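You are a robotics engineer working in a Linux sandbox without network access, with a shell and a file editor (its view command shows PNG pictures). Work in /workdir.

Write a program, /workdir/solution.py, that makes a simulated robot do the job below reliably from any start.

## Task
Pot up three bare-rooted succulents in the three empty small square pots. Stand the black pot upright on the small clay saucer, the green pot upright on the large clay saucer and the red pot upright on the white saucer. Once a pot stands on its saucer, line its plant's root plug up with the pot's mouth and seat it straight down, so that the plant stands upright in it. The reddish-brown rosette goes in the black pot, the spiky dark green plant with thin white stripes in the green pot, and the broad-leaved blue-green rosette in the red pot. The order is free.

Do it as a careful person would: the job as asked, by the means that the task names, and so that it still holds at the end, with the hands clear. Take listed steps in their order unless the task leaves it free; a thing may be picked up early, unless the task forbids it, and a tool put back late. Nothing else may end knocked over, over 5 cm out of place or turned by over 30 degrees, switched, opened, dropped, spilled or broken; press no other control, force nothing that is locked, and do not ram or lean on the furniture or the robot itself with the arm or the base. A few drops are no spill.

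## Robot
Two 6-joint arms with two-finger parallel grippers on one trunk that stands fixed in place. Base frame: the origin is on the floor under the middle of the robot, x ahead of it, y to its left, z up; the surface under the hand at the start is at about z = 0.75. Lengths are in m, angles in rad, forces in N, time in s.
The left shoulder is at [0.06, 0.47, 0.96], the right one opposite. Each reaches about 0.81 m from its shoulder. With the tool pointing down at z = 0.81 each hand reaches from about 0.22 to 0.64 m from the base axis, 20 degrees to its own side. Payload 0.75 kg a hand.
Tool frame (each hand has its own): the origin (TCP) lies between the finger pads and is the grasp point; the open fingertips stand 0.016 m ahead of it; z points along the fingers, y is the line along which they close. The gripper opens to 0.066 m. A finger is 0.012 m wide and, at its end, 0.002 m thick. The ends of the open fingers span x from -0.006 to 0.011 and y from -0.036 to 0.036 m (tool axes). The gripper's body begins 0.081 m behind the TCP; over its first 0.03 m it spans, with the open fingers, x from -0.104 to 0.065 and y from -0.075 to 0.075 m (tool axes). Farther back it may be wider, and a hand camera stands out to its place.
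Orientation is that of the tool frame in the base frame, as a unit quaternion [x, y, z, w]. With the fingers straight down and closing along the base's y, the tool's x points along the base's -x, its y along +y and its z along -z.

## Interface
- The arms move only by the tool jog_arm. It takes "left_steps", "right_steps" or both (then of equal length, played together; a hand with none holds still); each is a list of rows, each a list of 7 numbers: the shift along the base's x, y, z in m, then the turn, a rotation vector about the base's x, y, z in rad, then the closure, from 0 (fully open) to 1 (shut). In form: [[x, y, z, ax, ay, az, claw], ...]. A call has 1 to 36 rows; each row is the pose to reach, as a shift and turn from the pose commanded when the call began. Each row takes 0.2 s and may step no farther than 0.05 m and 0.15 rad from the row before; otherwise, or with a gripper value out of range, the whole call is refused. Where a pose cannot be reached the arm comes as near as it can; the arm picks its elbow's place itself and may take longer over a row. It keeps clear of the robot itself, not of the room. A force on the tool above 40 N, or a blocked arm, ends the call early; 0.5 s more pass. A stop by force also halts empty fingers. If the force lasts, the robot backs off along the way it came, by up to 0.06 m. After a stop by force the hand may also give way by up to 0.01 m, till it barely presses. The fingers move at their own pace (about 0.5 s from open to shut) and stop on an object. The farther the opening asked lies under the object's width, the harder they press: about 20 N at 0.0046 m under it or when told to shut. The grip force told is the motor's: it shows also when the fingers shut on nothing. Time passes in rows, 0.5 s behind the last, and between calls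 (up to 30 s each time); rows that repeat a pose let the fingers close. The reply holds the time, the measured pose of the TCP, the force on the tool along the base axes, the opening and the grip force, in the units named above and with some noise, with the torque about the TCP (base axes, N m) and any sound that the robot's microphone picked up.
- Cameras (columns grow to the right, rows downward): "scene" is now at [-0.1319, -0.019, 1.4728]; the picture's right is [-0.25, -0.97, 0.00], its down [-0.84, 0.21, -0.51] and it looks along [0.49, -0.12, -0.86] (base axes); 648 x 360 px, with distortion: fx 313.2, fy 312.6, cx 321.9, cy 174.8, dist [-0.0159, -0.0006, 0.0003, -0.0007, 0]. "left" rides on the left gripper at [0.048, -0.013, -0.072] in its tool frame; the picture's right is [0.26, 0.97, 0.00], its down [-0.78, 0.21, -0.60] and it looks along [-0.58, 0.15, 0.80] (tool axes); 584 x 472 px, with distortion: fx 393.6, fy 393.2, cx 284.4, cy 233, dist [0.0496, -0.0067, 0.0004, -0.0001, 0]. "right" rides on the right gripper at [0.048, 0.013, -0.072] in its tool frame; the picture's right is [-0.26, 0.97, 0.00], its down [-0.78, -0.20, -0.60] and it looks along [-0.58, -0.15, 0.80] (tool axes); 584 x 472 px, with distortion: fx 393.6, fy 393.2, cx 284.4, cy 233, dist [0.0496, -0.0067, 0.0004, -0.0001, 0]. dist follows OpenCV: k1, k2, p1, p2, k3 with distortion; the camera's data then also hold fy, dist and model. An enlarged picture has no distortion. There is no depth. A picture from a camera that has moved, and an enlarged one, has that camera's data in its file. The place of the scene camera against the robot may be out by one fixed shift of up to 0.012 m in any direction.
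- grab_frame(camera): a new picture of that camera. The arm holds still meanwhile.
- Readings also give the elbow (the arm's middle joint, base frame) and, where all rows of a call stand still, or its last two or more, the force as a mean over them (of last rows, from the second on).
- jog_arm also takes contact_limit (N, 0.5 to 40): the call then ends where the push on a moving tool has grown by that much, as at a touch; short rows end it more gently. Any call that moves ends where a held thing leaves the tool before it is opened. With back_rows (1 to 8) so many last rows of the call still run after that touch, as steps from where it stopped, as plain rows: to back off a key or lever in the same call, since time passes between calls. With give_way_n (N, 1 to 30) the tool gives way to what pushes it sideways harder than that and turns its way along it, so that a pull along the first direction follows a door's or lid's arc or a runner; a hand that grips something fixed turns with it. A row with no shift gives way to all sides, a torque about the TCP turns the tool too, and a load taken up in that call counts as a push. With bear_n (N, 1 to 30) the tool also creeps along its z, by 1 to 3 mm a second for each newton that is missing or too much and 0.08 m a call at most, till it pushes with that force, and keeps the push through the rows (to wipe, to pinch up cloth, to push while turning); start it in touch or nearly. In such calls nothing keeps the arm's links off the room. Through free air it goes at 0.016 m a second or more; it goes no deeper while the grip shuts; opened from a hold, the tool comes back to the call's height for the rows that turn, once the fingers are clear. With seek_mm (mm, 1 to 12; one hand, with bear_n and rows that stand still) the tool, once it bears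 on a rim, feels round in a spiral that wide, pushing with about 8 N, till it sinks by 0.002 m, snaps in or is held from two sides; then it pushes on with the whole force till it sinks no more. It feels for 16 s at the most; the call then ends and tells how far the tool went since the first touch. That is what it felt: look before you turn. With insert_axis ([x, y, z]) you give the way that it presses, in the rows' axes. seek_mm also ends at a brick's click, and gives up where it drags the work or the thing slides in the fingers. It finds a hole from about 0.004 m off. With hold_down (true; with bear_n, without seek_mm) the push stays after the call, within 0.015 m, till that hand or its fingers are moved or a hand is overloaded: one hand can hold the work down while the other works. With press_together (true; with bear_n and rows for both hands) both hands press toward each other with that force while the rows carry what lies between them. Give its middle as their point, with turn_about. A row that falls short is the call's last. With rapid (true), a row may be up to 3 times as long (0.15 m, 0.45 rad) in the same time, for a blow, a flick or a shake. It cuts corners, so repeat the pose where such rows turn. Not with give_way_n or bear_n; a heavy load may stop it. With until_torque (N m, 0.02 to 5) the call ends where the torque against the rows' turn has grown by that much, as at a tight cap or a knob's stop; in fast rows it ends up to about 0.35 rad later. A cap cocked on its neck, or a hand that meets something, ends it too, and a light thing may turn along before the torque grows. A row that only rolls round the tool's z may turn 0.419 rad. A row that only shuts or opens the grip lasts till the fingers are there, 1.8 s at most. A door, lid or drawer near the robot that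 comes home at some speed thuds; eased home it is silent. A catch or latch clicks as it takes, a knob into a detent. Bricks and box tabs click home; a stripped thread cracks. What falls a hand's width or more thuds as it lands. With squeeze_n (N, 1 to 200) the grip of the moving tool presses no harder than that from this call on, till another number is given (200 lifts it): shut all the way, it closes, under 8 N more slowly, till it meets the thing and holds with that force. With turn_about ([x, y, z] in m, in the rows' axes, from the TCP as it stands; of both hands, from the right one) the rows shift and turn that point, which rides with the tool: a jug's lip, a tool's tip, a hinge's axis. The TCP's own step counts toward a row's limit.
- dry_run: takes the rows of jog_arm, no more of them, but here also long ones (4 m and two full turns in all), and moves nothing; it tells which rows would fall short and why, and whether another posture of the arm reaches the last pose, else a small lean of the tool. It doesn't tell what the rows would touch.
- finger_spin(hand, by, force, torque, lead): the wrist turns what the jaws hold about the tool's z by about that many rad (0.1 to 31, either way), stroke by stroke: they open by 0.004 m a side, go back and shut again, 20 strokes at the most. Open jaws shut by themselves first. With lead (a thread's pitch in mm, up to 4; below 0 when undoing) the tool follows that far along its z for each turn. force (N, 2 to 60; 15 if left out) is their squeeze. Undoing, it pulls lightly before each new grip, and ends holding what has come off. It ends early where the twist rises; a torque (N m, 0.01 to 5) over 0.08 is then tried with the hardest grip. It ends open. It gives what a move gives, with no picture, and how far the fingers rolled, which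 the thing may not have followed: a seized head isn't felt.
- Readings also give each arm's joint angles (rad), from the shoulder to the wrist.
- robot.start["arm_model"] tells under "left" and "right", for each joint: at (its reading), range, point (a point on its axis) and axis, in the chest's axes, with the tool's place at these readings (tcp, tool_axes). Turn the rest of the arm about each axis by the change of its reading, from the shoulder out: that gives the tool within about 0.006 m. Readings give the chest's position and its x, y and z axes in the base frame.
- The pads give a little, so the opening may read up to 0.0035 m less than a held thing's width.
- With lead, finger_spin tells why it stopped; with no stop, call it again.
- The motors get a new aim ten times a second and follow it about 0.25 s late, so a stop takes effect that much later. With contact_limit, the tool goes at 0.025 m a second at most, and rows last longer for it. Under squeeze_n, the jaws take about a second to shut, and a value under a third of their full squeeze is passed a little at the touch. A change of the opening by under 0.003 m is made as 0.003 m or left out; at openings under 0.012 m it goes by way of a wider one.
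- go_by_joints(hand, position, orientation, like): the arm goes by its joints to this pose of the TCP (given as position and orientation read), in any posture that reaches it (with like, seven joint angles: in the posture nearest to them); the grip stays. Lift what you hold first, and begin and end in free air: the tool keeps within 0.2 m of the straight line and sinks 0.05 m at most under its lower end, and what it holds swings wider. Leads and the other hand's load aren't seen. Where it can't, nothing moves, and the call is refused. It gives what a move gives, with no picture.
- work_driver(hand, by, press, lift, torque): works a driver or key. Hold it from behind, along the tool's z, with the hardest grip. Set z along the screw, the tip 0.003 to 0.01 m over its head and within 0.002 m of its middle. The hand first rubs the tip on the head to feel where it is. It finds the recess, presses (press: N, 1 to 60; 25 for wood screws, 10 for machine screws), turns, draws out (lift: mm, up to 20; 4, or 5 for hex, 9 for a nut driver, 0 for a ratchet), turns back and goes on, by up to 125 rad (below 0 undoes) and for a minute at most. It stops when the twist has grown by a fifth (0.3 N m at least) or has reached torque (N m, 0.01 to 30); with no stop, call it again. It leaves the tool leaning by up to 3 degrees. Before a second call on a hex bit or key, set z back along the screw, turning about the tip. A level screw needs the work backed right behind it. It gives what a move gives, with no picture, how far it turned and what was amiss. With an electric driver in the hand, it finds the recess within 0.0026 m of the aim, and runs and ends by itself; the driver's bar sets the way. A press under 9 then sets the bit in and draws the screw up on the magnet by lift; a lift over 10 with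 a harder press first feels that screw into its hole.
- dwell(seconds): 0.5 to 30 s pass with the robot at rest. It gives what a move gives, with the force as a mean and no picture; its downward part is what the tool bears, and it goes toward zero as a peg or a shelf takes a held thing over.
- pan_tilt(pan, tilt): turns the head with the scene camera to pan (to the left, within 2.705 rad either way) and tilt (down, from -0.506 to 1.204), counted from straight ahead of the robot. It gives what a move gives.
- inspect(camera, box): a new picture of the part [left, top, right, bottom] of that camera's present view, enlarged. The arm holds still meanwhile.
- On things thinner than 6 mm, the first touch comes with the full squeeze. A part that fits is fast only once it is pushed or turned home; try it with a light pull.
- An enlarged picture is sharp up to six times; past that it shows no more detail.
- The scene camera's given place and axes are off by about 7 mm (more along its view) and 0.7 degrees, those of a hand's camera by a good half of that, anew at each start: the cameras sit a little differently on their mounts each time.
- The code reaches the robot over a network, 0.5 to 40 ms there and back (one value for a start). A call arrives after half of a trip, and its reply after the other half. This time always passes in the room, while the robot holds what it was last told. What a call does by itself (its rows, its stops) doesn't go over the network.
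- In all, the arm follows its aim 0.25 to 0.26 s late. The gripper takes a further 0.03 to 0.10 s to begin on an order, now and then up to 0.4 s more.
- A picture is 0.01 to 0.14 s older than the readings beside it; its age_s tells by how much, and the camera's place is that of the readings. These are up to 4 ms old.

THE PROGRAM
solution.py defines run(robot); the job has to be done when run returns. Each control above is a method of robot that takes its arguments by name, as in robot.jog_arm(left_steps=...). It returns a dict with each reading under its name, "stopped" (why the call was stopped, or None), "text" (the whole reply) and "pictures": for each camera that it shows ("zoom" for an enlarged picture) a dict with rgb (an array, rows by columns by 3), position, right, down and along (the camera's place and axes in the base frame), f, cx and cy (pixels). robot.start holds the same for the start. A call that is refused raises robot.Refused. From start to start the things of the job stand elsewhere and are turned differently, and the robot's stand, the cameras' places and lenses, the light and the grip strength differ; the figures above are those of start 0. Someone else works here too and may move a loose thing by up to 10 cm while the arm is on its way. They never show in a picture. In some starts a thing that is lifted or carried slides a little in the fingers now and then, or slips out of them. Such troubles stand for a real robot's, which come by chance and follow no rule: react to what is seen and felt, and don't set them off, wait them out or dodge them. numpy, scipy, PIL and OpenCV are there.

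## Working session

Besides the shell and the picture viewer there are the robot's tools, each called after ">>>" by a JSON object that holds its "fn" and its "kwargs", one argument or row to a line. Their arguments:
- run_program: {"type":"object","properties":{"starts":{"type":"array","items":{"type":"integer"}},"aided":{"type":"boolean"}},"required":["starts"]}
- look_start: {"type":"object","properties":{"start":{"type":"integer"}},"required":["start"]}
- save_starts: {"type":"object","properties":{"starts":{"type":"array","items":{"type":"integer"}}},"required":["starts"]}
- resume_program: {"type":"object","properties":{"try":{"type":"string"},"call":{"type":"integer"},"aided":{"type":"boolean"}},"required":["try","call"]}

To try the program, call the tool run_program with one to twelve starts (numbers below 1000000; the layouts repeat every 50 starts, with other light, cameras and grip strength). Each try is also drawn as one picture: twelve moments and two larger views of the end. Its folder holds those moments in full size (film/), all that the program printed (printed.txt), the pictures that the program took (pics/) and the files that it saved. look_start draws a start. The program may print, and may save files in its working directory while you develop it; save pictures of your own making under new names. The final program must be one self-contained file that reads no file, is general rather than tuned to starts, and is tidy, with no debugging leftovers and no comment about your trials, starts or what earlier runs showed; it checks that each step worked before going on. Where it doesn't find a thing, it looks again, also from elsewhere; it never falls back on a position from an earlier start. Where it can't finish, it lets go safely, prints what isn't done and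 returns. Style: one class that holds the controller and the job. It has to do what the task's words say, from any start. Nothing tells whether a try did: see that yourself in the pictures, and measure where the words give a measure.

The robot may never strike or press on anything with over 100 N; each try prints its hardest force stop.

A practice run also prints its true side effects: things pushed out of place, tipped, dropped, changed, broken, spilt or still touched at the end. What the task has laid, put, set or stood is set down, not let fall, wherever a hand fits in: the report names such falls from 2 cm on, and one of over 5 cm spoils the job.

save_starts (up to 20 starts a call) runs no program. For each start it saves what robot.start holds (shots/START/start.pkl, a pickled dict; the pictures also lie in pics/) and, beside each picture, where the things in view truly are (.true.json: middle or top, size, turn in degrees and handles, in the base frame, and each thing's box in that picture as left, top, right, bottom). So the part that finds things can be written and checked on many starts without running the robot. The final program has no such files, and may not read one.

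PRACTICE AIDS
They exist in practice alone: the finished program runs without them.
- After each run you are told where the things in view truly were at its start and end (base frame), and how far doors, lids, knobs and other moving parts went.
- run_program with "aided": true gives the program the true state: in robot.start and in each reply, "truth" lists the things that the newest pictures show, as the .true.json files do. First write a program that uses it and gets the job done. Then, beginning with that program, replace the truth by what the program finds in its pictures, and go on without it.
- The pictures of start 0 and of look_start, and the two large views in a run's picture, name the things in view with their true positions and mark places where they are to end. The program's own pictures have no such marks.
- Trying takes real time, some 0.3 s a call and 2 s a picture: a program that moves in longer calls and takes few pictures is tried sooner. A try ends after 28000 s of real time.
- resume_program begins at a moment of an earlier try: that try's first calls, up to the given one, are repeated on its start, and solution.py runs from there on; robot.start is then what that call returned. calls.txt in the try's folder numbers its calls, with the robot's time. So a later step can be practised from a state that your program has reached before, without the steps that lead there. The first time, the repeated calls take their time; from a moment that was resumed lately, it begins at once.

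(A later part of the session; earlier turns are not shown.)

```bash
cd /workdir && sed -n 1,340p src/d_class.py
```

```text
class Potter:
    """The controller of both arms, what is known of the scene, and the job."""

    def __init__(self, robot):
        self.robot = robot
        self.state, self.covariance = np.zeros(0), np.zeros((0, 0))
        self.errors = {"scene": self.unknowns([0.009] * 3 + [0.012] * 3)}
        self.arms = {hand: self.new_arm(hand) for hand in SIDES}
        saucers, pots, plants = zip(*(self.new_set(*entry) for entry in SETS))
        self.things, self.jobs = saucers + pots + plants, pots + plants
        self.overview, self.handled, self.failed = None, (), []
        self.read(robot.start)

    def unknowns(self, spread):
        """Add unknowns with this uncertainty to the filter; gives their indices."""
        first = len(self.state)
        self.state = np.r_[self.state, np.zeros(len(spread))]
        self.covariance = np.pad(self.covariance, (0, len(spread)))
        indices = np.arange(first, len(self.state))
        self.loosen(indices, spread)
        return indices

    def loosen(self, indices, spread):
        self.covariance[indices, indices] += np.square(spread)

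    def new_arm(self, hand):
        model, chest = self.robot.start["arm_model"][hand], self.robot.start["chest position"]
        axes = np.array(model["axis"])[JOINTS]
        links = SimpleNamespace(
            points=np.array(model["point"])[JOINTS] + chest, zero=np.array(model["at"])[JOINTS],
            axes=axes / np.linalg.norm(axes, axis=1)[:, None],
            tool=frame(np.add(model["tcp"], chest),
                       Rotation.from_matrix(np.transpose(model["tool_axes"])).as_matrix()))
        self.errors[hand] = self.unknowns([0.004] * 3 + [0.006] * 3)
        arm = SimpleNamespace(name=hand, links=links, angles=links.zero, slack=np.zeros(6),
                              claw=0.0, opening=OPEN, load=None, errors=self.unknowns(ASKEW))
        arm.mount = inverse(links.tool) @ prepare(hand, self.robot.start["pictures"][hand]).pose
        arm.fingers = self.new_thing("fingers", [(GREY, finger_parts(OPEN))], held_by=arm)
        return arm

    def new_thing(self, name, layers, **more):
        """A thing has layers of convex parts, front to back, and looks the same after a turn by
        its period.  Its pose is its base, in the frame of the tool that holds it or else of the
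        robot, changed by its unknowns.  It belongs on the floor of its support."""
        points = np.vstack([parts.reshape(-1, 3) for _, parts in layers])
        thing = SimpleNamespace(
            name=name, layers=layers, middle=points.mean(axis=0), top=points[:, 2].max(),
            points=np.vstack([points, (points + np.roll(points, 1, axis=0)) / 2]),
            radius=np.hypot(*points[:, :2].T).max(), period=0, support=None, held_by=None,
            base=np.eye(4), known=False, leafy=False, marks=None, errors=self.unknowns(np.zeros(6)))
        vars(thing).update(more)
        return thing

    def new_set(self, saucer, pot, plant):
        name, tint, hue, shape, floor = saucer
        saucer = self.new_thing(name, [(tint, shape)], hue=hue, floor=floor)
        name, tint, hue = pot
        pot = self.new_thing(name, [(SHADE, MOUTH), (tint, POT)], hue=hue, floor=POT_FLOOR,
                             period=np.pi / 2, support=saucer, grips=POT_GRIPS)
        name, tint, hue, foliage, holds = plant
        plant = self.new_thing(name, [(tint, foliage), (SOIL, PLUG)], hue=hue, leafy=True,
                               period=2 * np.pi, support=pot, grips=holds)
        saucer.kin = pot.kin = plant.kin = saucer.name
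        return saucer, pot, plant

    # ---------------------------------------------------------------------- what is known

    def tool(self, arm, state=None):
        state = self.state if state is None else state
        return kinematics(arm.links, arm.angles + state[arm.errors])[0]

    def pose(self, thing, state=None):
        state = self.state if state is None else state
        pose = nudge(thing.base, state[thing.errors])
        return self.tool(thing.held_by, state) @ pose if thing.held_by else pose

    def eye(self, view, state=None):
        """The true pose of the camera that took a view."""
        state = self.state if state is None else state
        pose = nudge(view.pose, state[self.errors[view.camera]])
        return self.tool(self.arms[view.camera], state) @ pose if view.camera in SIDES else pose

    def distance(self, view, thing):
        return np.linalg.norm(carry(self.pose(thing), thing.middle) - self.eye(view)[:3, 3])

    def seat(self, thing):
        """Where a thing belongs, turned as its support is."""
        support = self.pose(thing.support)
        return upright(support[:3, 3] + thing.support.floor * UP, heading(support))

    def in_place(self, thing):
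        """Whether a thing stands upright where it belongs, and so does its support."""
        if not (thing.known and thing.support):
            return thing.known
        x, y, z = self.pose(thing)[:3, 3] - self.seat(thing)[:3, 3]
        return (self.in_place(thing.support) and np.hypot(x, y) < 0.3 * thing.support.radius
                and z < 0.007 and lean(self.pose(thing)) < 0.15)

    def hidden_below(self, thing):
        """The height in a thing's frame below which its outline is of no use: the part of a
        plug that is in its pot, or the roots of the fingers."""
        if thing.name == "fingers":
            return -0.02
        if thing.leafy and thing.support.known:
            x, y, z = self.pose(thing)[:3, 3] - self.pose(thing.support)[:3, 3]
            if np.hypot(x, y) < 0.02 and lean(self.pose(thing)) < LYING:
                return POT_HEIGHT - z
        return -1.0

    def assume(self, thing, pose, spread, held_by=None):
        """Forget what was known of a thing's pose and start again from this one."""
        thing.base = inverse(self.tool(held_by)) @ pose if held_by else pose
        thing.held_by, thing.known = held_by, True
        self.state[thing.errors] = 0
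        self.covariance[thing.errors] = self.covariance[:, thing.errors] = 0
        self.loosen(thing.errors, spread)

    def linearise(self, view, thing, state):
        """A thing's pose in the camera's frame, the unknowns on which that depends, and the
        twist that each of them gives it."""
        arms = {arm.name: arm.errors for arm in (self.arms.get(view.camera), thing.held_by) if arm}
        indices = np.concatenate([self.errors[view.camera], thing.errors, *arms.values()])
        states = np.vstack([state, state + 1e-5 * np.eye(len(state))[indices]])
        pose, *others = [inverse(self.eye(view, s)) @ self.pose(thing, s) for s in states]
        return pose, indices, np.array([between(pose, other) for other in others]).T / 1e-5

    # ---------------------------------------------------------------------------- seeing

    def picture(self, camera, box=None):
        if box is None:
            reply = self.robot.grab_frame(camera=camera)
        else:
            reply = self.robot.inspect(camera=camera, box=[int(edge) for edge in box])
        view = prepare(camera, reply["pictures"][camera if box is None else "zoom"])
        if camera in SIDES:
            view.pose = self.arms[camera].mount
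            self.loosen(self.arms[camera].errors, JITTER)
        return view

    def close_up(self, thing):
        """An enlarged view of the scene camera round the place where a thing should be."""
        view = self.overview
        middle = carry(inverse(self.eye(view)) @ self.pose(thing), thing.middle * 0.8)
        size = np.array(view.colour.shape[1::-1])
        half = size / size[1] * (thing.radius + 0.045) * view.matrix[0, 0] / middle[2]
        centre = np.clip(project(view, middle), half, size - half)
        return self.picture("scene", np.r_[centre - half, centre + half])

    def surroundings(self, view, thing):
        """The view as it bears on one thing: without what the hands and nearer things cover,
        and with a backdrop that holds the tint of the saucers that lie behind it."""
        to_camera = inverse(self.eye(view))
        mask = np.zeros(view.colour.shape[:2], np.uint8)
        backdrop = np.zeros_like(view.colour)
        for arm in self.arms.values():
            if thing is not arm.fingers:
                paint(mask, view, carry(to_camera @ self.tool(arm), finger_parts(arm.opening)))
            if arm.name != view.camera:
                paint(mask, view, carry(to_camera @ self.tool(arm), PALM))
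        for other in self.things:
            if other is thing or not other.known:
                continue
            nearer = self.distance(view, other) < self.distance(view, thing)
            hides = other.held_by or other.support and nearer
            for tint, parts in other.layers:
                if parts[..., 2].max() > self.hidden_below(other):
                    parts = carry(to_camera @ self.pose(other), parts)
                    if hides:
                        paint(mask, view, parts)
                    else:
                        paint(backdrop, view, parts, tint * (other.support is None))
        mask = cv2.dilate(mask, np.ones((9, 9) if view.camera in SIDES else (3, 3), np.uint8))
        colour = np.where(mask[..., None] > 0, np.float32(np.nan), view.colour)
        return SimpleNamespace(matrix=view.matrix, colour=colour, backdrop=backdrop,
                               texture=view.texture, hidden_below=self.hidden_below(thing))

    def match(self, view, thing, doubt=0):
        """Fit a thing's outline to a view, with some doubt added to the filter's covariance.
        Gives the filter after that, the number of outline points, how many of them are seen, and
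        the share of those that lie on an edge."""
        covariance = self.covariance + doubt
        result = SimpleNamespace(state=self.state, covariance=covariance, points=0, seen=0, fit=0)
        middle = carry(inverse(self.eye(view)) @ self.pose(thing), thing.middle)
        size = np.array(view.colour.shape[1::-1])
        margin = thing.radius * view.matrix[0, 0] / max(middle[2], 0.03)
        if middle[2] < 0.03 or np.any(np.abs(project(view, middle) - size / 2) > size / 2 + margin):
            return result
        pose, indices, twists = self.linearise(view, thing, self.state)
        scene, prior = self.surroundings(view, thing), covariance[np.ix_(indices, indices)]
        start, _ = search(scene, thing, pose, twists @ prior @ twists.T)
        state = self.state
        for reach in (5, 3.5, 2.5, 2):
            pose, indices, twists = self.linearise(view, thing, state)
            start = pose if reach < 5 else start
            points, inward, tints = outline(scene, thing, start)
            pixels = project(view, carry(start, points))
            offsets, strength = find_edges(scene.colour, pixels, inward, tints, reach)
            result.points, result.seen = len(points), int(np.isfinite(strength).sum())
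            good = strength > 0.15
            if good.sum() < 12:
                return result
            edges, inward = (pixels + offsets[:, None] * inward)[good], inward[good]
            points, normals = points[good], inward / np.sum(inward ** 2, axis=1)[:, None]

            def misses(at):
                return np.sum((project(view, carry(at, points)) - edges) * normals, axis=1)

            miss = misses(pose)
            slopes = np.array([misses(nudge(pose, twist)) - miss for twist in 1e-5 * np.eye(6)])
            slopes = slopes.T / 1e-5 @ twists
            miss -= slopes @ (state - self.state)[indices]
            trust = np.minimum(strength[good] / 0.6, 1) / (0.8 + 0.8 / np.sum(inward ** 2, axis=1))
            left = offsets[good]
            for _ in range(4):
                weights = trust / (1 + (2 * left / reach) ** 2) ** 2
                information = slopes.T @ (slopes * weights[:, None])
                gain = covariance[:, indices] @ np.linalg.inv(
                    np.eye(len(indices)) + information @ prior)
                change = -gain @ slopes.T @ (weights * miss)
                left = miss + slopes @ change[indices]
            state = self.state + change
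        covariance = covariance - gain @ information @ covariance[indices]
        result.state, result.covariance = state, (covariance + covariance.T) / 2
        result.fit = np.sum(np.minimum(strength[good] / 0.4, 1) * (np.abs(left) < 1)) / result.seen
        return result

    def track(self, view, thing, doubt=None):
        """Update the filter from a thing's outline, if it is seen about where it should be.  A
        doubt is taken up only where it explains the view clearly better."""
        result = self.match(view, thing)
        if doubt is not None:
            other = self.match(view, thing, doubt)
            if other.fit * other.seen > 1.05 * result.fit * result.seen + 3:
                result = other
        if result.fit < MIN_FIT or result.seen < MIN_SEEN:
            return False
        self.state, self.covariance = result.state, result.covariance
        return True

    def doubt(self, arm, thing):
        """The covariance of a mishap: a held thing has slid and swung between the fingertips; or
        else the thing has shifted, and the arm is not as it was thought to be."""
        root = np.zeros((len(self.state), 12))
        if thing.held_by:
            lever, across = thing.base[:3, 3] - [0, 0, FINGERTIP], np.array([0, 1, 0])
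            root[thing.errors, :6] = np.diag(2 * SLIDE)
            root[thing.errors, 6] = 0.12 * np.r_[np.cross(across, lever), across]
            root[thing.errors[:3], 7] = 0.005 * thing.base[:3, 2]
        else:
            root[thing.errors, :6], root[arm.errors, 6:] = np.diag(3 * SHIFT), np.diag(0.3 * ASKEW)
        return root @ root.T

    def follow(self, view, thing):
        """Move a held thing as its landmarks have moved; gives how many of them were found."""
        pose, count = flow(view, *thing.marks)
        to_tool = inverse(self.tool(thing.held_by))
        pose = to_tool @ self.eye(view) @ pose
        jump = between(to_tool @ self.pose(thing), pose)
        shift, angle = np.linalg.norm(jump[:3]), np.linalg.norm(jump[3:])
        if count < MIN_MARKS or shift > 0.03 or angle > 0.6:
            return 0
        self.state[thing.errors] = between(thing.base, pose)
        self.loosen(thing.errors, 0.2 * np.repeat([shift, angle], 3))
        return count

    def look(self, view, but=None):
        """Track all that is near in a view of a hand's camera; gives the names of those seen."""
        self.track(view, self.arms[view.camera].fingers)
        near = sorted((self.distance(view, item), k) for k, item in enumerate(self.things)
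                      if item.known and item is not but)
        return [self.things[k].name for distance, k in near
                if distance < 0.3 and self.track(view, self.things[k])]

    def watch(self, arm, thing, *others):
        """Look with a hand's camera and insist on seeing one thing.  That and some others may have
        shifted a little.  Gives the names of all else that was seen."""
        view = self.picture(arm.name)
        followed = thing.held_by and thing.leafy and self.follow(view, thing) >= SURE_MARKS
        for item in others if followed else (thing, *others):
            self.loosen(item.errors, SLIDE if item.held_by else SHIFT)
        seen = self.look(view, but=thing)
        if not (followed or self.track(view, thing, self.doubt(arm, thing))):
            raise Setback(f"the {thing.name} is not where it should be")
        if thing.leafy:
            pose = inverse(self.eye(view)) @ self.pose(thing)
            thing.marks = view.texture, *landmarks(self.surroundings(view, thing), thing, pose)
        return seen

    # --------------------------------------------------------------------------- finding

    def hues(self, view, height):
        """A map of the work area at some height: how the hue there differs from the table's."""
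        pixels = project(view, carry(inverse(self.eye(view)), AREA + height * UP))
        hues = sample(view.colour, pixels) @ HUES
        return hues - np.nanmedian(hues, axis=(0, 1))

    def spots(self, view, thing, height):
        """Free places where a view shows a patch of a thing's hue, clearest first."""
        misses = self.hues(view, height) - thing.hue
        misses /= [0.05 + 0.2 * abs(thing.hue[0]), 0.06, 0.5]
        patch = np.nan_to_num(np.exp(-0.5 * np.sum(misses ** 2, axis=-1)))
        inner, outer = (ndimage.gaussian_filter(patch, share * thing.radius / CELL)
                        for share in (0.45, 1.2))
        score = inner - 0.7 * outer
        peaks = (score == ndimage.maximum_filter(score, 9)) & (score > 0.03)
        taken = [self.pose(other)[:3, 3] for other in self.things
                 if other.known and other.kin != thing.kin]
        return [spot for spot in AREA[peaks][np.argsort(-score[peaks])]
                if all(np.hypot(*(spot - place)[:2]) > 0.035 for place in taken)][:7]

    def ground(self, thing, spot):
        """The point on which a thing rests at a spot: on the floor of a support, or the table."""
        while thing.support:
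            thing = thing.support
            foot = self.pose(thing)[:3, 3]
            if thing.known and np.hypot(*(spot - foot)[:2]) < 0.6 * thing.radius:
                return np.r_[spot[:2], foot[2] + thing.floor]
        return spot

    def guesses(self, view, thing):
        """Where a thing may be, likeliest first: where it was, on its seat, then upright and then
        lying wherever a view shows its hue.  Gives a view of the place, a pose, its uncertainty,
        and whether the place is a new one."""
        def detail():
            return self.close_up(thing) if view.camera == "scene" else view

        seats = []
        if thing.known:
            pose, near = self.pose(thing), detail()
            yield near, pose, STEADY, False
            if thing.support:
                yield near, pose, TOTTERING, False
                seats = [self.seat(thing)[:3, 3]] * thing.support.known
        wide = 0.006 + thing.radius / 5
        for tilt in (0, FALLEN) if thing.support else (0,):
            height = carry(stances(thing, np.zeros(3), tilt)[0], thing.middle)[2]
            for spot in seats * (tilt == 0) + self.spots(view, thing, height):
                poses = stances(thing, self.ground(thing, spot), tilt)
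                spread = np.r_[wide, wide, 0.0003, 0.002, 0.002, 0.2 * bool(thing.period)]
```

```bash
cd /workdir && sed -n 340,670p src/d_class.py
```

```text
                spread = np.r_[wide, wide, 0.0003, 0.002, 0.002, 0.2 * bool(thing.period)]
                spread[2:] += tilt * np.array([0.002, 0.1, 0.1, 0])
                self.assume(thing, poses[0], spread)
                near = detail()
                for pose in self.likeliest(near, thing, poses, spread):
                    yield near, pose, spread, True

    def likeliest(self, view, thing, poses, spread):
        """The few poses at which a thing's outline roughly fits a view best."""
        scene, to_camera = self.surroundings(view, thing), inverse(self.eye(view))
        root = np.kron(np.eye(2), to_camera[:3, :3]) * spread
        scores = [search(scene, thing, to_camera @ pose, root @ root.T, [1])[1] for pose in poses]
        return [poses[k] for k in np.argsort(scores)[::-1][:2 + len(poses) // 40]]

    def find(self, view, thing):
        """Settle on the first guess at a thing's pose that is sure, or else on the best.  At a new
        place half of its outline must be in sight, and fit clearly better if it is to lie there."""
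        best, least = None, MIN_FIT
        for near, pose, spread, new in self.guesses(view, thing):
            self.assume(thing, pose, spread)
            result = self.match(near, thing)
            score = result.fit - 0.08 * (new and lean(pose) > LYING)
            within = self.pose(thing, result.state)[0, 3] < AREA[..., 0].max()
            if within and result.seen >= max(MIN_SEEN, new * result.points / 2) and score > least:
                best, least = (near, pose, spread), score + 0.05
                if result.fit > (SURE_LEAFY_FIT if thing.leafy else SURE_FIT):
                    break
        if best:
            self.assume(thing, *best[1:])
        thing.known = bool(best) and self.track(best[0], thing)

    def look_round(self):
        """Look with the hands' cameras for what the scene camera does not show."""
        for arm in self.arms.values():
            for y in np.multiply(SIDES[arm.name], LOOKOUTS):
                if not all(thing.known for thing in self.things):
                    self.travel(arm, frame([0.3, y, 0.98], pointing(0, -0.25)))
                    view = self.picture(arm.name)
                    self.look(view)
                    for thing in self.things:
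                        if not thing.known:
                            self.find(view, thing)
            self.park(arm)

    def survey(self):
        """Take the arms out of the way and bring all things up to date.  Those just handled, and
        those that the overview does not show where they were, get a closer look."""
        for arm in self.arms.values():
            self.park(arm)
        if self.overview is None:
            self.read(self.robot.pan_tilt(pan=0.0, tilt=0.93))
        self.overview = self.picture("scene")
        for thing in self.things:
            if (thing.name in self.handled or not thing.known
                    or self.match(self.overview, thing).fit < MIN_FIT):
                self.find(self.overview, thing)
        self.handled = ()
        self.look_round()

    # ---------------------------------------------------------------------------- moving

    def read(self, reply):
        """Take over the readings of a reply."""
        for hand, arm in self.arms.items():
            axes = Rotation.from_quat(reply[hand + "_orientation"]).as_matrix()
            angles = joint_angles(arm.links, frame(reply[hand + "_position"], axes),
                                  np.array(reply[hand + "_joint angles"])[JOINTS])
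            moved, arm.angles = angles - arm.angles, angles
            play, _ = self.friction(arm, angles)
            arm.slack = np.clip(arm.slack - moved, -play, play)
            self.loosen(arm.errors, DRIFT * np.sqrt(np.abs(moved).max()))
            arm.opening = reply[hand + "_gripper_width"]
            arm.fingers.layers = [(GREY, finger_parts(arm.opening))]

    @staticmethod
    def friction(arm, angles):
        """How far each joint trails its command, and how far it sags below it.  At the shoulder
        both grow with the arm's reach."""
        reach = np.linalg.norm(kinematics(arm.links, angles)[0][:2, 3] - arm.links.points[0, :2])
        return (np.array([0.002, 0.007 + 0.029 * reach, 0.006, 0.0015, 0.003, 0.002]),
                np.array([0, 0.05 * reach, 0, 0, 0, 0]))

    def jog(self, arm, rows, **options):
        steps = [[*map(float, row), arm.claw] for row in rows]
        reply = self.robot.jog_arm(**{arm.name + "_steps": steps}, **options)
        self.read(reply)
        if reply["stopped"]:
            arm.slack = np.zeros(6)
            raise Setback(f"the {arm.name} arm was stopped: {reply['stopped']}")

    def move(self, arm, goal, step=0.028):
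        """Go in a straight line to a pose, with the slack of each joint taken up on the way."""
        offsets = self.state[arm.errors]
        path = [arm.angles + offsets] * 2
        for pose in line(arm.links, self.tool(arm), goal, step):
            path.append(joint_angles(arm.links, pose, path[-1]))
        path = np.array(path + path[-1:]) - offsets
        aims, slacks = [arm.angles + arm.slack], [arm.slack]
        for k, angles in enumerate(path):
            ahead = path[min(k + 3, len(path) - 1)] - path[max(k - 1, 0)]
            change = np.sign(ahead) * self.friction(arm, angles)[0] - slacks[-1]
            slacks.append(slacks[-1] + np.clip(change, -0.025, 0.025) * (np.abs(ahead) > 0.0008))
            aims.append(angles + slacks[-1])
        poses = [kinematics(arm.links, aim - self.friction(arm, aim)[1])[0] for aim in aims]
        for first in range(0, len(poses) - 1, 30):
            last = min(first + 30, len(poses) - 1)
            arm.slack = arm.slack + aims[last] - aims[first]
            self.jog(arm, [between(poses[first], pose) for pose in poses[first + 1:last + 1]])
            arm.slack += 0.7 * (slacks[last] - arm.slack)

    def settle(self, arm, goal, tolerance=1.5 * MM):
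        """Go slowly to a pose and correct what is left."""
        for _ in range(4):
            self.move(arm, goal, 0.012)
            if np.linalg.norm(between(self.tool(arm), goal)[:3]) < tolerance:
                break

    def room(self, poses, load=None, but=()):
        """The least distance from the table and the things of a gripper at these poses, with a
        load (points in the tool's frame) if any."""
        parts = [*finger_parts(OPEN), *PALM] + ([] if load is None else [load])
        height = min(carry(pose, np.vstack(parts))[:, 2].min() for pose in poses) - TABLE
        points = [carry(inverse(pose) @ self.pose(thing), thing.points) for thing in self.things
                  if thing.known and not thing.held_by and thing.name not in but for pose in poses]
        return min(height, gap(parts, np.vstack(points))) if points else height

    def travel(self, arm, goal):
        """Go up, across and down to a pose, no higher than it takes to clear the things."""
        start = self.tool(arm)
        load = arm.load and carry(inverse(start) @ self.pose(arm.load), arm.load.points)
        for height in np.arange(min(start[2, 3], goal[2, 3]), TABLE + 0.3, 0.01):
            ends = [shifted(pose, UP * max(height - pose[2, 3], 0)) for pose in (start, goal)]
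            if self.room(line(arm.links, *ends, 0.03), load) > 0.02:
                break
        for last, pose in zip((start, *ends), (*ends, goal)):
            if not np.allclose(last, pose):
                self.move(arm, pose)

    def park(self, arm):
        side = SIDES[arm.name]
        goal = frame([0.33, 0.44 * side, 1.03], pointing(-0.1 * side))
        if np.abs(between(self.tool(arm), goal)).max() > 0.1:
            self.travel(arm, goal)

    def grip(self, arm, claw):
        arm.claw = claw
        self.jog(arm, np.zeros((8 if claw else 4, 6)), squeeze_n=SQUEEZE)

    # --------------------------------------------------------------------------- the job

    def clearings(self, thing):
        """The bare places on the table, each with the cost of taking a thing by way of it."""
        def reach(arm, place):
            axes = pointing(bearing(arm.links, frame(place)), 0.45)
            return min(strain(arm.links, frame(place + 0.05 * UP, axes)), 2)

        bare = np.all(np.abs(self.hues(self.overview, 0)) < [0.09, 0.07, 0.5], axis=-1)
        width = ndimage.distance_transform_edt(np.pad(bare, 1))[1:-1, 1:-1] * CELL
        seat = self.seat(thing)[:3, 3]
        arm = min(self.arms.values(), key=lambda arm: reach(arm, seat))
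        return [(frame(place), DETOUR + reach(arm, place) + 3 * np.linalg.norm(place - seat))
                for place in AREA[::6, ::6][width[::6, ::6] > 0.04]]

    def effort(self, arm, pose, approach, but):
        """How awkward and how cramped it is for an arm to come to a pose."""
        cost = strain(arm.links, pose)
        if cost == np.inf:
            return cost
        room = self.room([backed(pose, back) for back in (0, 0.03, 0.06)], but=but)
        return cost + strain(arm.links, approach) + 3 * np.exp(-room / 0.006 if room > 0 else np.inf)

    def improve(self, plan, thing, sites, seating):
        """A plan, or a cheaper one that stands a thing on one of some sites: on its seat, or else
        on the table.  A plan has an arm, a grip, and the turn that the thing gets at the site."""
        origin = self.pose(thing)
        holds = RIGHTING_GRIPS if lean(origin) > LYING else thing.grips
        for (number, (grip, cost)), arm in product(enumerate(holds), self.arms.values()):
            key, pick = (thing.name, arm.name, number), origin @ grip
            cost += 0.3 * self.failed.count(key)
            if cost < plan.cost:
                cost += self.effort(arm, pick, backed(pick, 0.11, under=0.03), [thing.name])
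            for site, total in sorted(sites, key=lambda entry: entry[1]):
                if total + cost >= plan.cost:
                    break
                spin = bearing(arm.links, site) - heading(site @ grip)
                if seating and thing.leafy:
                    spin -= wrap(spin, thing.support.period)
                place = spun(site, spin) @ grip
                total += cost + self.effort(arm, place, shifted(place, 0.07 * UP),
                                            [thing.name] + [thing.support.name] * seating)
                if total < plan.cost:
                    plan = SimpleNamespace(cost=total, arm=arm, thing=thing, grip=grip, key=key,
                                           origin=origin, site=site, spin=spin, seating=seating)
        return plan

    def choose(self):
        """The best next move, if there is one.  A thing that has fallen over, or that is hard to
        take straight to its seat, is first stood on a bare place."""
        plan = SimpleNamespace(cost=np.inf)
        ready = [thing for thing in self.jobs
                 if thing.known and self.in_place(thing.support) and not self.in_place(thing)]
        for thing in ready:
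            if lean(self.pose(thing)) < LYING:
                plan = self.improve(plan, thing, [(self.seat(thing), 0)], seating=True)
        for thing in ready:
            if plan.cost > DETOUR:
                plan = self.improve(plan, thing, self.clearings(thing), seating=False)
        return plan if plan.cost < np.inf else None

    def pick(self, plan):
        arm, thing = plan.arm, plan.thing
        clear = thing.top - plan.grip[2, 3] + FINGERTIP + 0.012
        self.travel(arm, backed(self.pose(thing) @ plan.grip, clear + 0.04, under=0.03))
        for back in (clear, clear - 0.008, 0):
            self.watch(arm, thing)
            self.settle(arm, backed(self.pose(thing) @ plan.grip, back))
        self.watch(arm, thing)
        self.grip(arm, 1.0)
        if not 0.036 < arm.opening < 0.054:
            raise Setback(f"the fingers did not close on the {thing.name}")
        self.assume(thing, self.pose(thing), SLIDE if thing.leafy else STEADY, arm)
        arm.load = thing
        self.move(arm, shifted(self.tool(arm), 0.015 * UP), 0.012)
        self.watch(arm, thing)

    def over(self, arm, site, height):
        """The tool's pose that holds its load upright this high over a site."""
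        return shifted(site, height * UP) @ inverse(self.pose(arm.load)) @ self.tool(arm)

    def release(self, arm, site):
        """Open the hand, with the load taken to stand at a site, and draw it back.  Fingertips that
        catch in a pot's mouth are lifted out of it first."""
        thing, pose = arm.load, self.pose(arm.load)
        self.grip(arm, 0.0)
        if arm.opening < OPEN - 0.006:
            self.grip(arm, 1.0)
            self.move(arm, shifted(self.tool(arm), 0.005 * UP), 0.008)
            self.grip(arm, 0.0)
        arm.load = None
        self.assume(thing, upright([*pose[:2, 3], site[2, 3]], heading(pose)), STEADY)
        self.move(arm, backed(self.tool(arm), thing.top - 0.02), 0.012)

    def place(self, plan):
        arm, thing, support = plan.arm, plan.thing, plan.thing.support

        def goal(height):
            return self.over(arm, spun(self.seat(thing), plan.spin), height)

        rim = support.top - support.floor
        beside = (inverse(goal(0)) @ self.tool(arm))[1, 3]
        self.travel(arm, backed(goal(rim + 0.025), 0, aside=np.copysign(0.06, beside)))
        seen = self.watch(arm, thing, support)
        self.travel(arm, goal(rim + 0.015))
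        seen += self.watch(arm, thing, support)
        view = self.close_up(support)
        seen += [item.name for item in (support.support, support, thing)
                 if item and not item.leafy and self.track(view, item)]
        if support.name not in seen:
            raise Setback(f"the {support.name} is not where it was")
        self.settle(arm, goal(rim + 0.006))
        self.watch(arm, thing)
        if thing.leafy:
            self.settle(arm, goal(rim - 0.008))
            self.watch(arm, thing)
            tips = carry(goal(0), finger_parts(arm.opening))[..., 2].min()
            end = max(self.seat(thing)[2, 3] + rim + 3 * MM - tips, 0)
        else:
            end = -MM
        self.move(arm, goal(end + 0.006), 0.008)
        self.move(arm, goal(end), 0.008)
        self.release(arm, self.seat(thing))

    def put_down(self, arm, site):
        """Set a hand's load down on the table."""
        self.travel(arm, self.over(arm, site, 0.02))
        with suppress(Setback):
            self.watch(arm, arm.load)
        with suppress(Setback):
            self.move(arm, self.over(arm, site, 0.006), 0.008)
            self.move(arm, self.over(arm, site, -MM), 0.008)
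        self.release(arm, site)

    def back_out(self, plan):
        """After a setback: put back what the hand still holds, or else open it and draw it back."""
        arm = plan.arm
        if arm.load and arm.opening > 0.036:
            self.put_down(arm, plan.origin)
        elif arm.load:
            self.release(arm, plan.origin)
        else:
            self.grip(arm, 0.0)
            self.move(arm, backed(self.tool(arm), 0.07))
        self.loosen(arm.errors, 0.2 * ASKEW)

    def work(self):
        """Make one move after another, each from a fresh look at how things stand."""
        plan = None
        for moves_left in reversed(range(MOVES)):
            try:
                if plan:
                    self.failed.append(plan.key)
                    self.back_out(plan)
                    plan = None
                self.survey()
                plan = self.choose() if moves_left > 2 else None
                if plan is None:
                    break
                self.handled = (plan.thing.name, plan.thing.support.name)
                self.pick(plan)
                if plan.seating:
                    self.place(plan)
                else:
                    self.put_down(plan.arm, spun(plan.site, plan.spin))
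                plan = None
            except (Setback, self.robot.Refused) as setback:
                print(f"Setback: {setback}")
        for thing in self.jobs:
            if not self.in_place(thing):
                print(f"Not done: the {thing.name} does not stand in the {thing.support.name}")


def run(robot):
    Potter(robot).work()
```

```bash
cd /workdir && python3 dev/mk.py dev/x8.py && cat tmp/t35.py && grep -n "TRIALS" solution.py | head
```

```text
import sys,glob,collections,numpy as np
D=collections.defaultdict(list)
for f in sorted(sum([glob.glob('/workdir/runs/%s/trials.txt'%a) for a in sys.argv[1:]],[])):
    L=open(f).read().split('\n'); note=[]
    for i,l in enumerate(L):
        if l.startswith('{'): d=eval(l); D[d['k'],d['c']].append(d)
        elif l: note.append(l)
    print(f.split('/')[-2],len(L)-1,*note,end='; ')
print()
for (k,c),R in sorted(D.items()):
    G=[r for r in R if 'err' not in r]; q=lambda f:'%.0f/%.0f'%(np.median([f(r) for r in G]),max(f(r) for r in G)) if G else '-'
    print(k,' '.join(map(str,c)),'n%d'%len(G),'E%d'%(len(R)-len(G)) if len(R)>len(G) else '','w%.0f-%.0f'%(min(r['w'] for r in G),max(r['w'] for r in G)) if G else '','down',q(lambda r:r['down'][0]),'grip',q(lambda r:r['grip'][0]),'yaw',q(lambda r:abs(r['grip'][1])),'tilt',q(lambda r:r['lift']),'wig',q(lambda r:abs(r['wig']-r['lift'])),'slip',q(lambda r:r['s2']),'off',q(lambda r:r['off'][0]),'up',q(lambda r:r['up'][0]))
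1256:TRIALS = 30
1270:            for trial in range(TRIALS if k != 6 else TRIALS*2//3):
```

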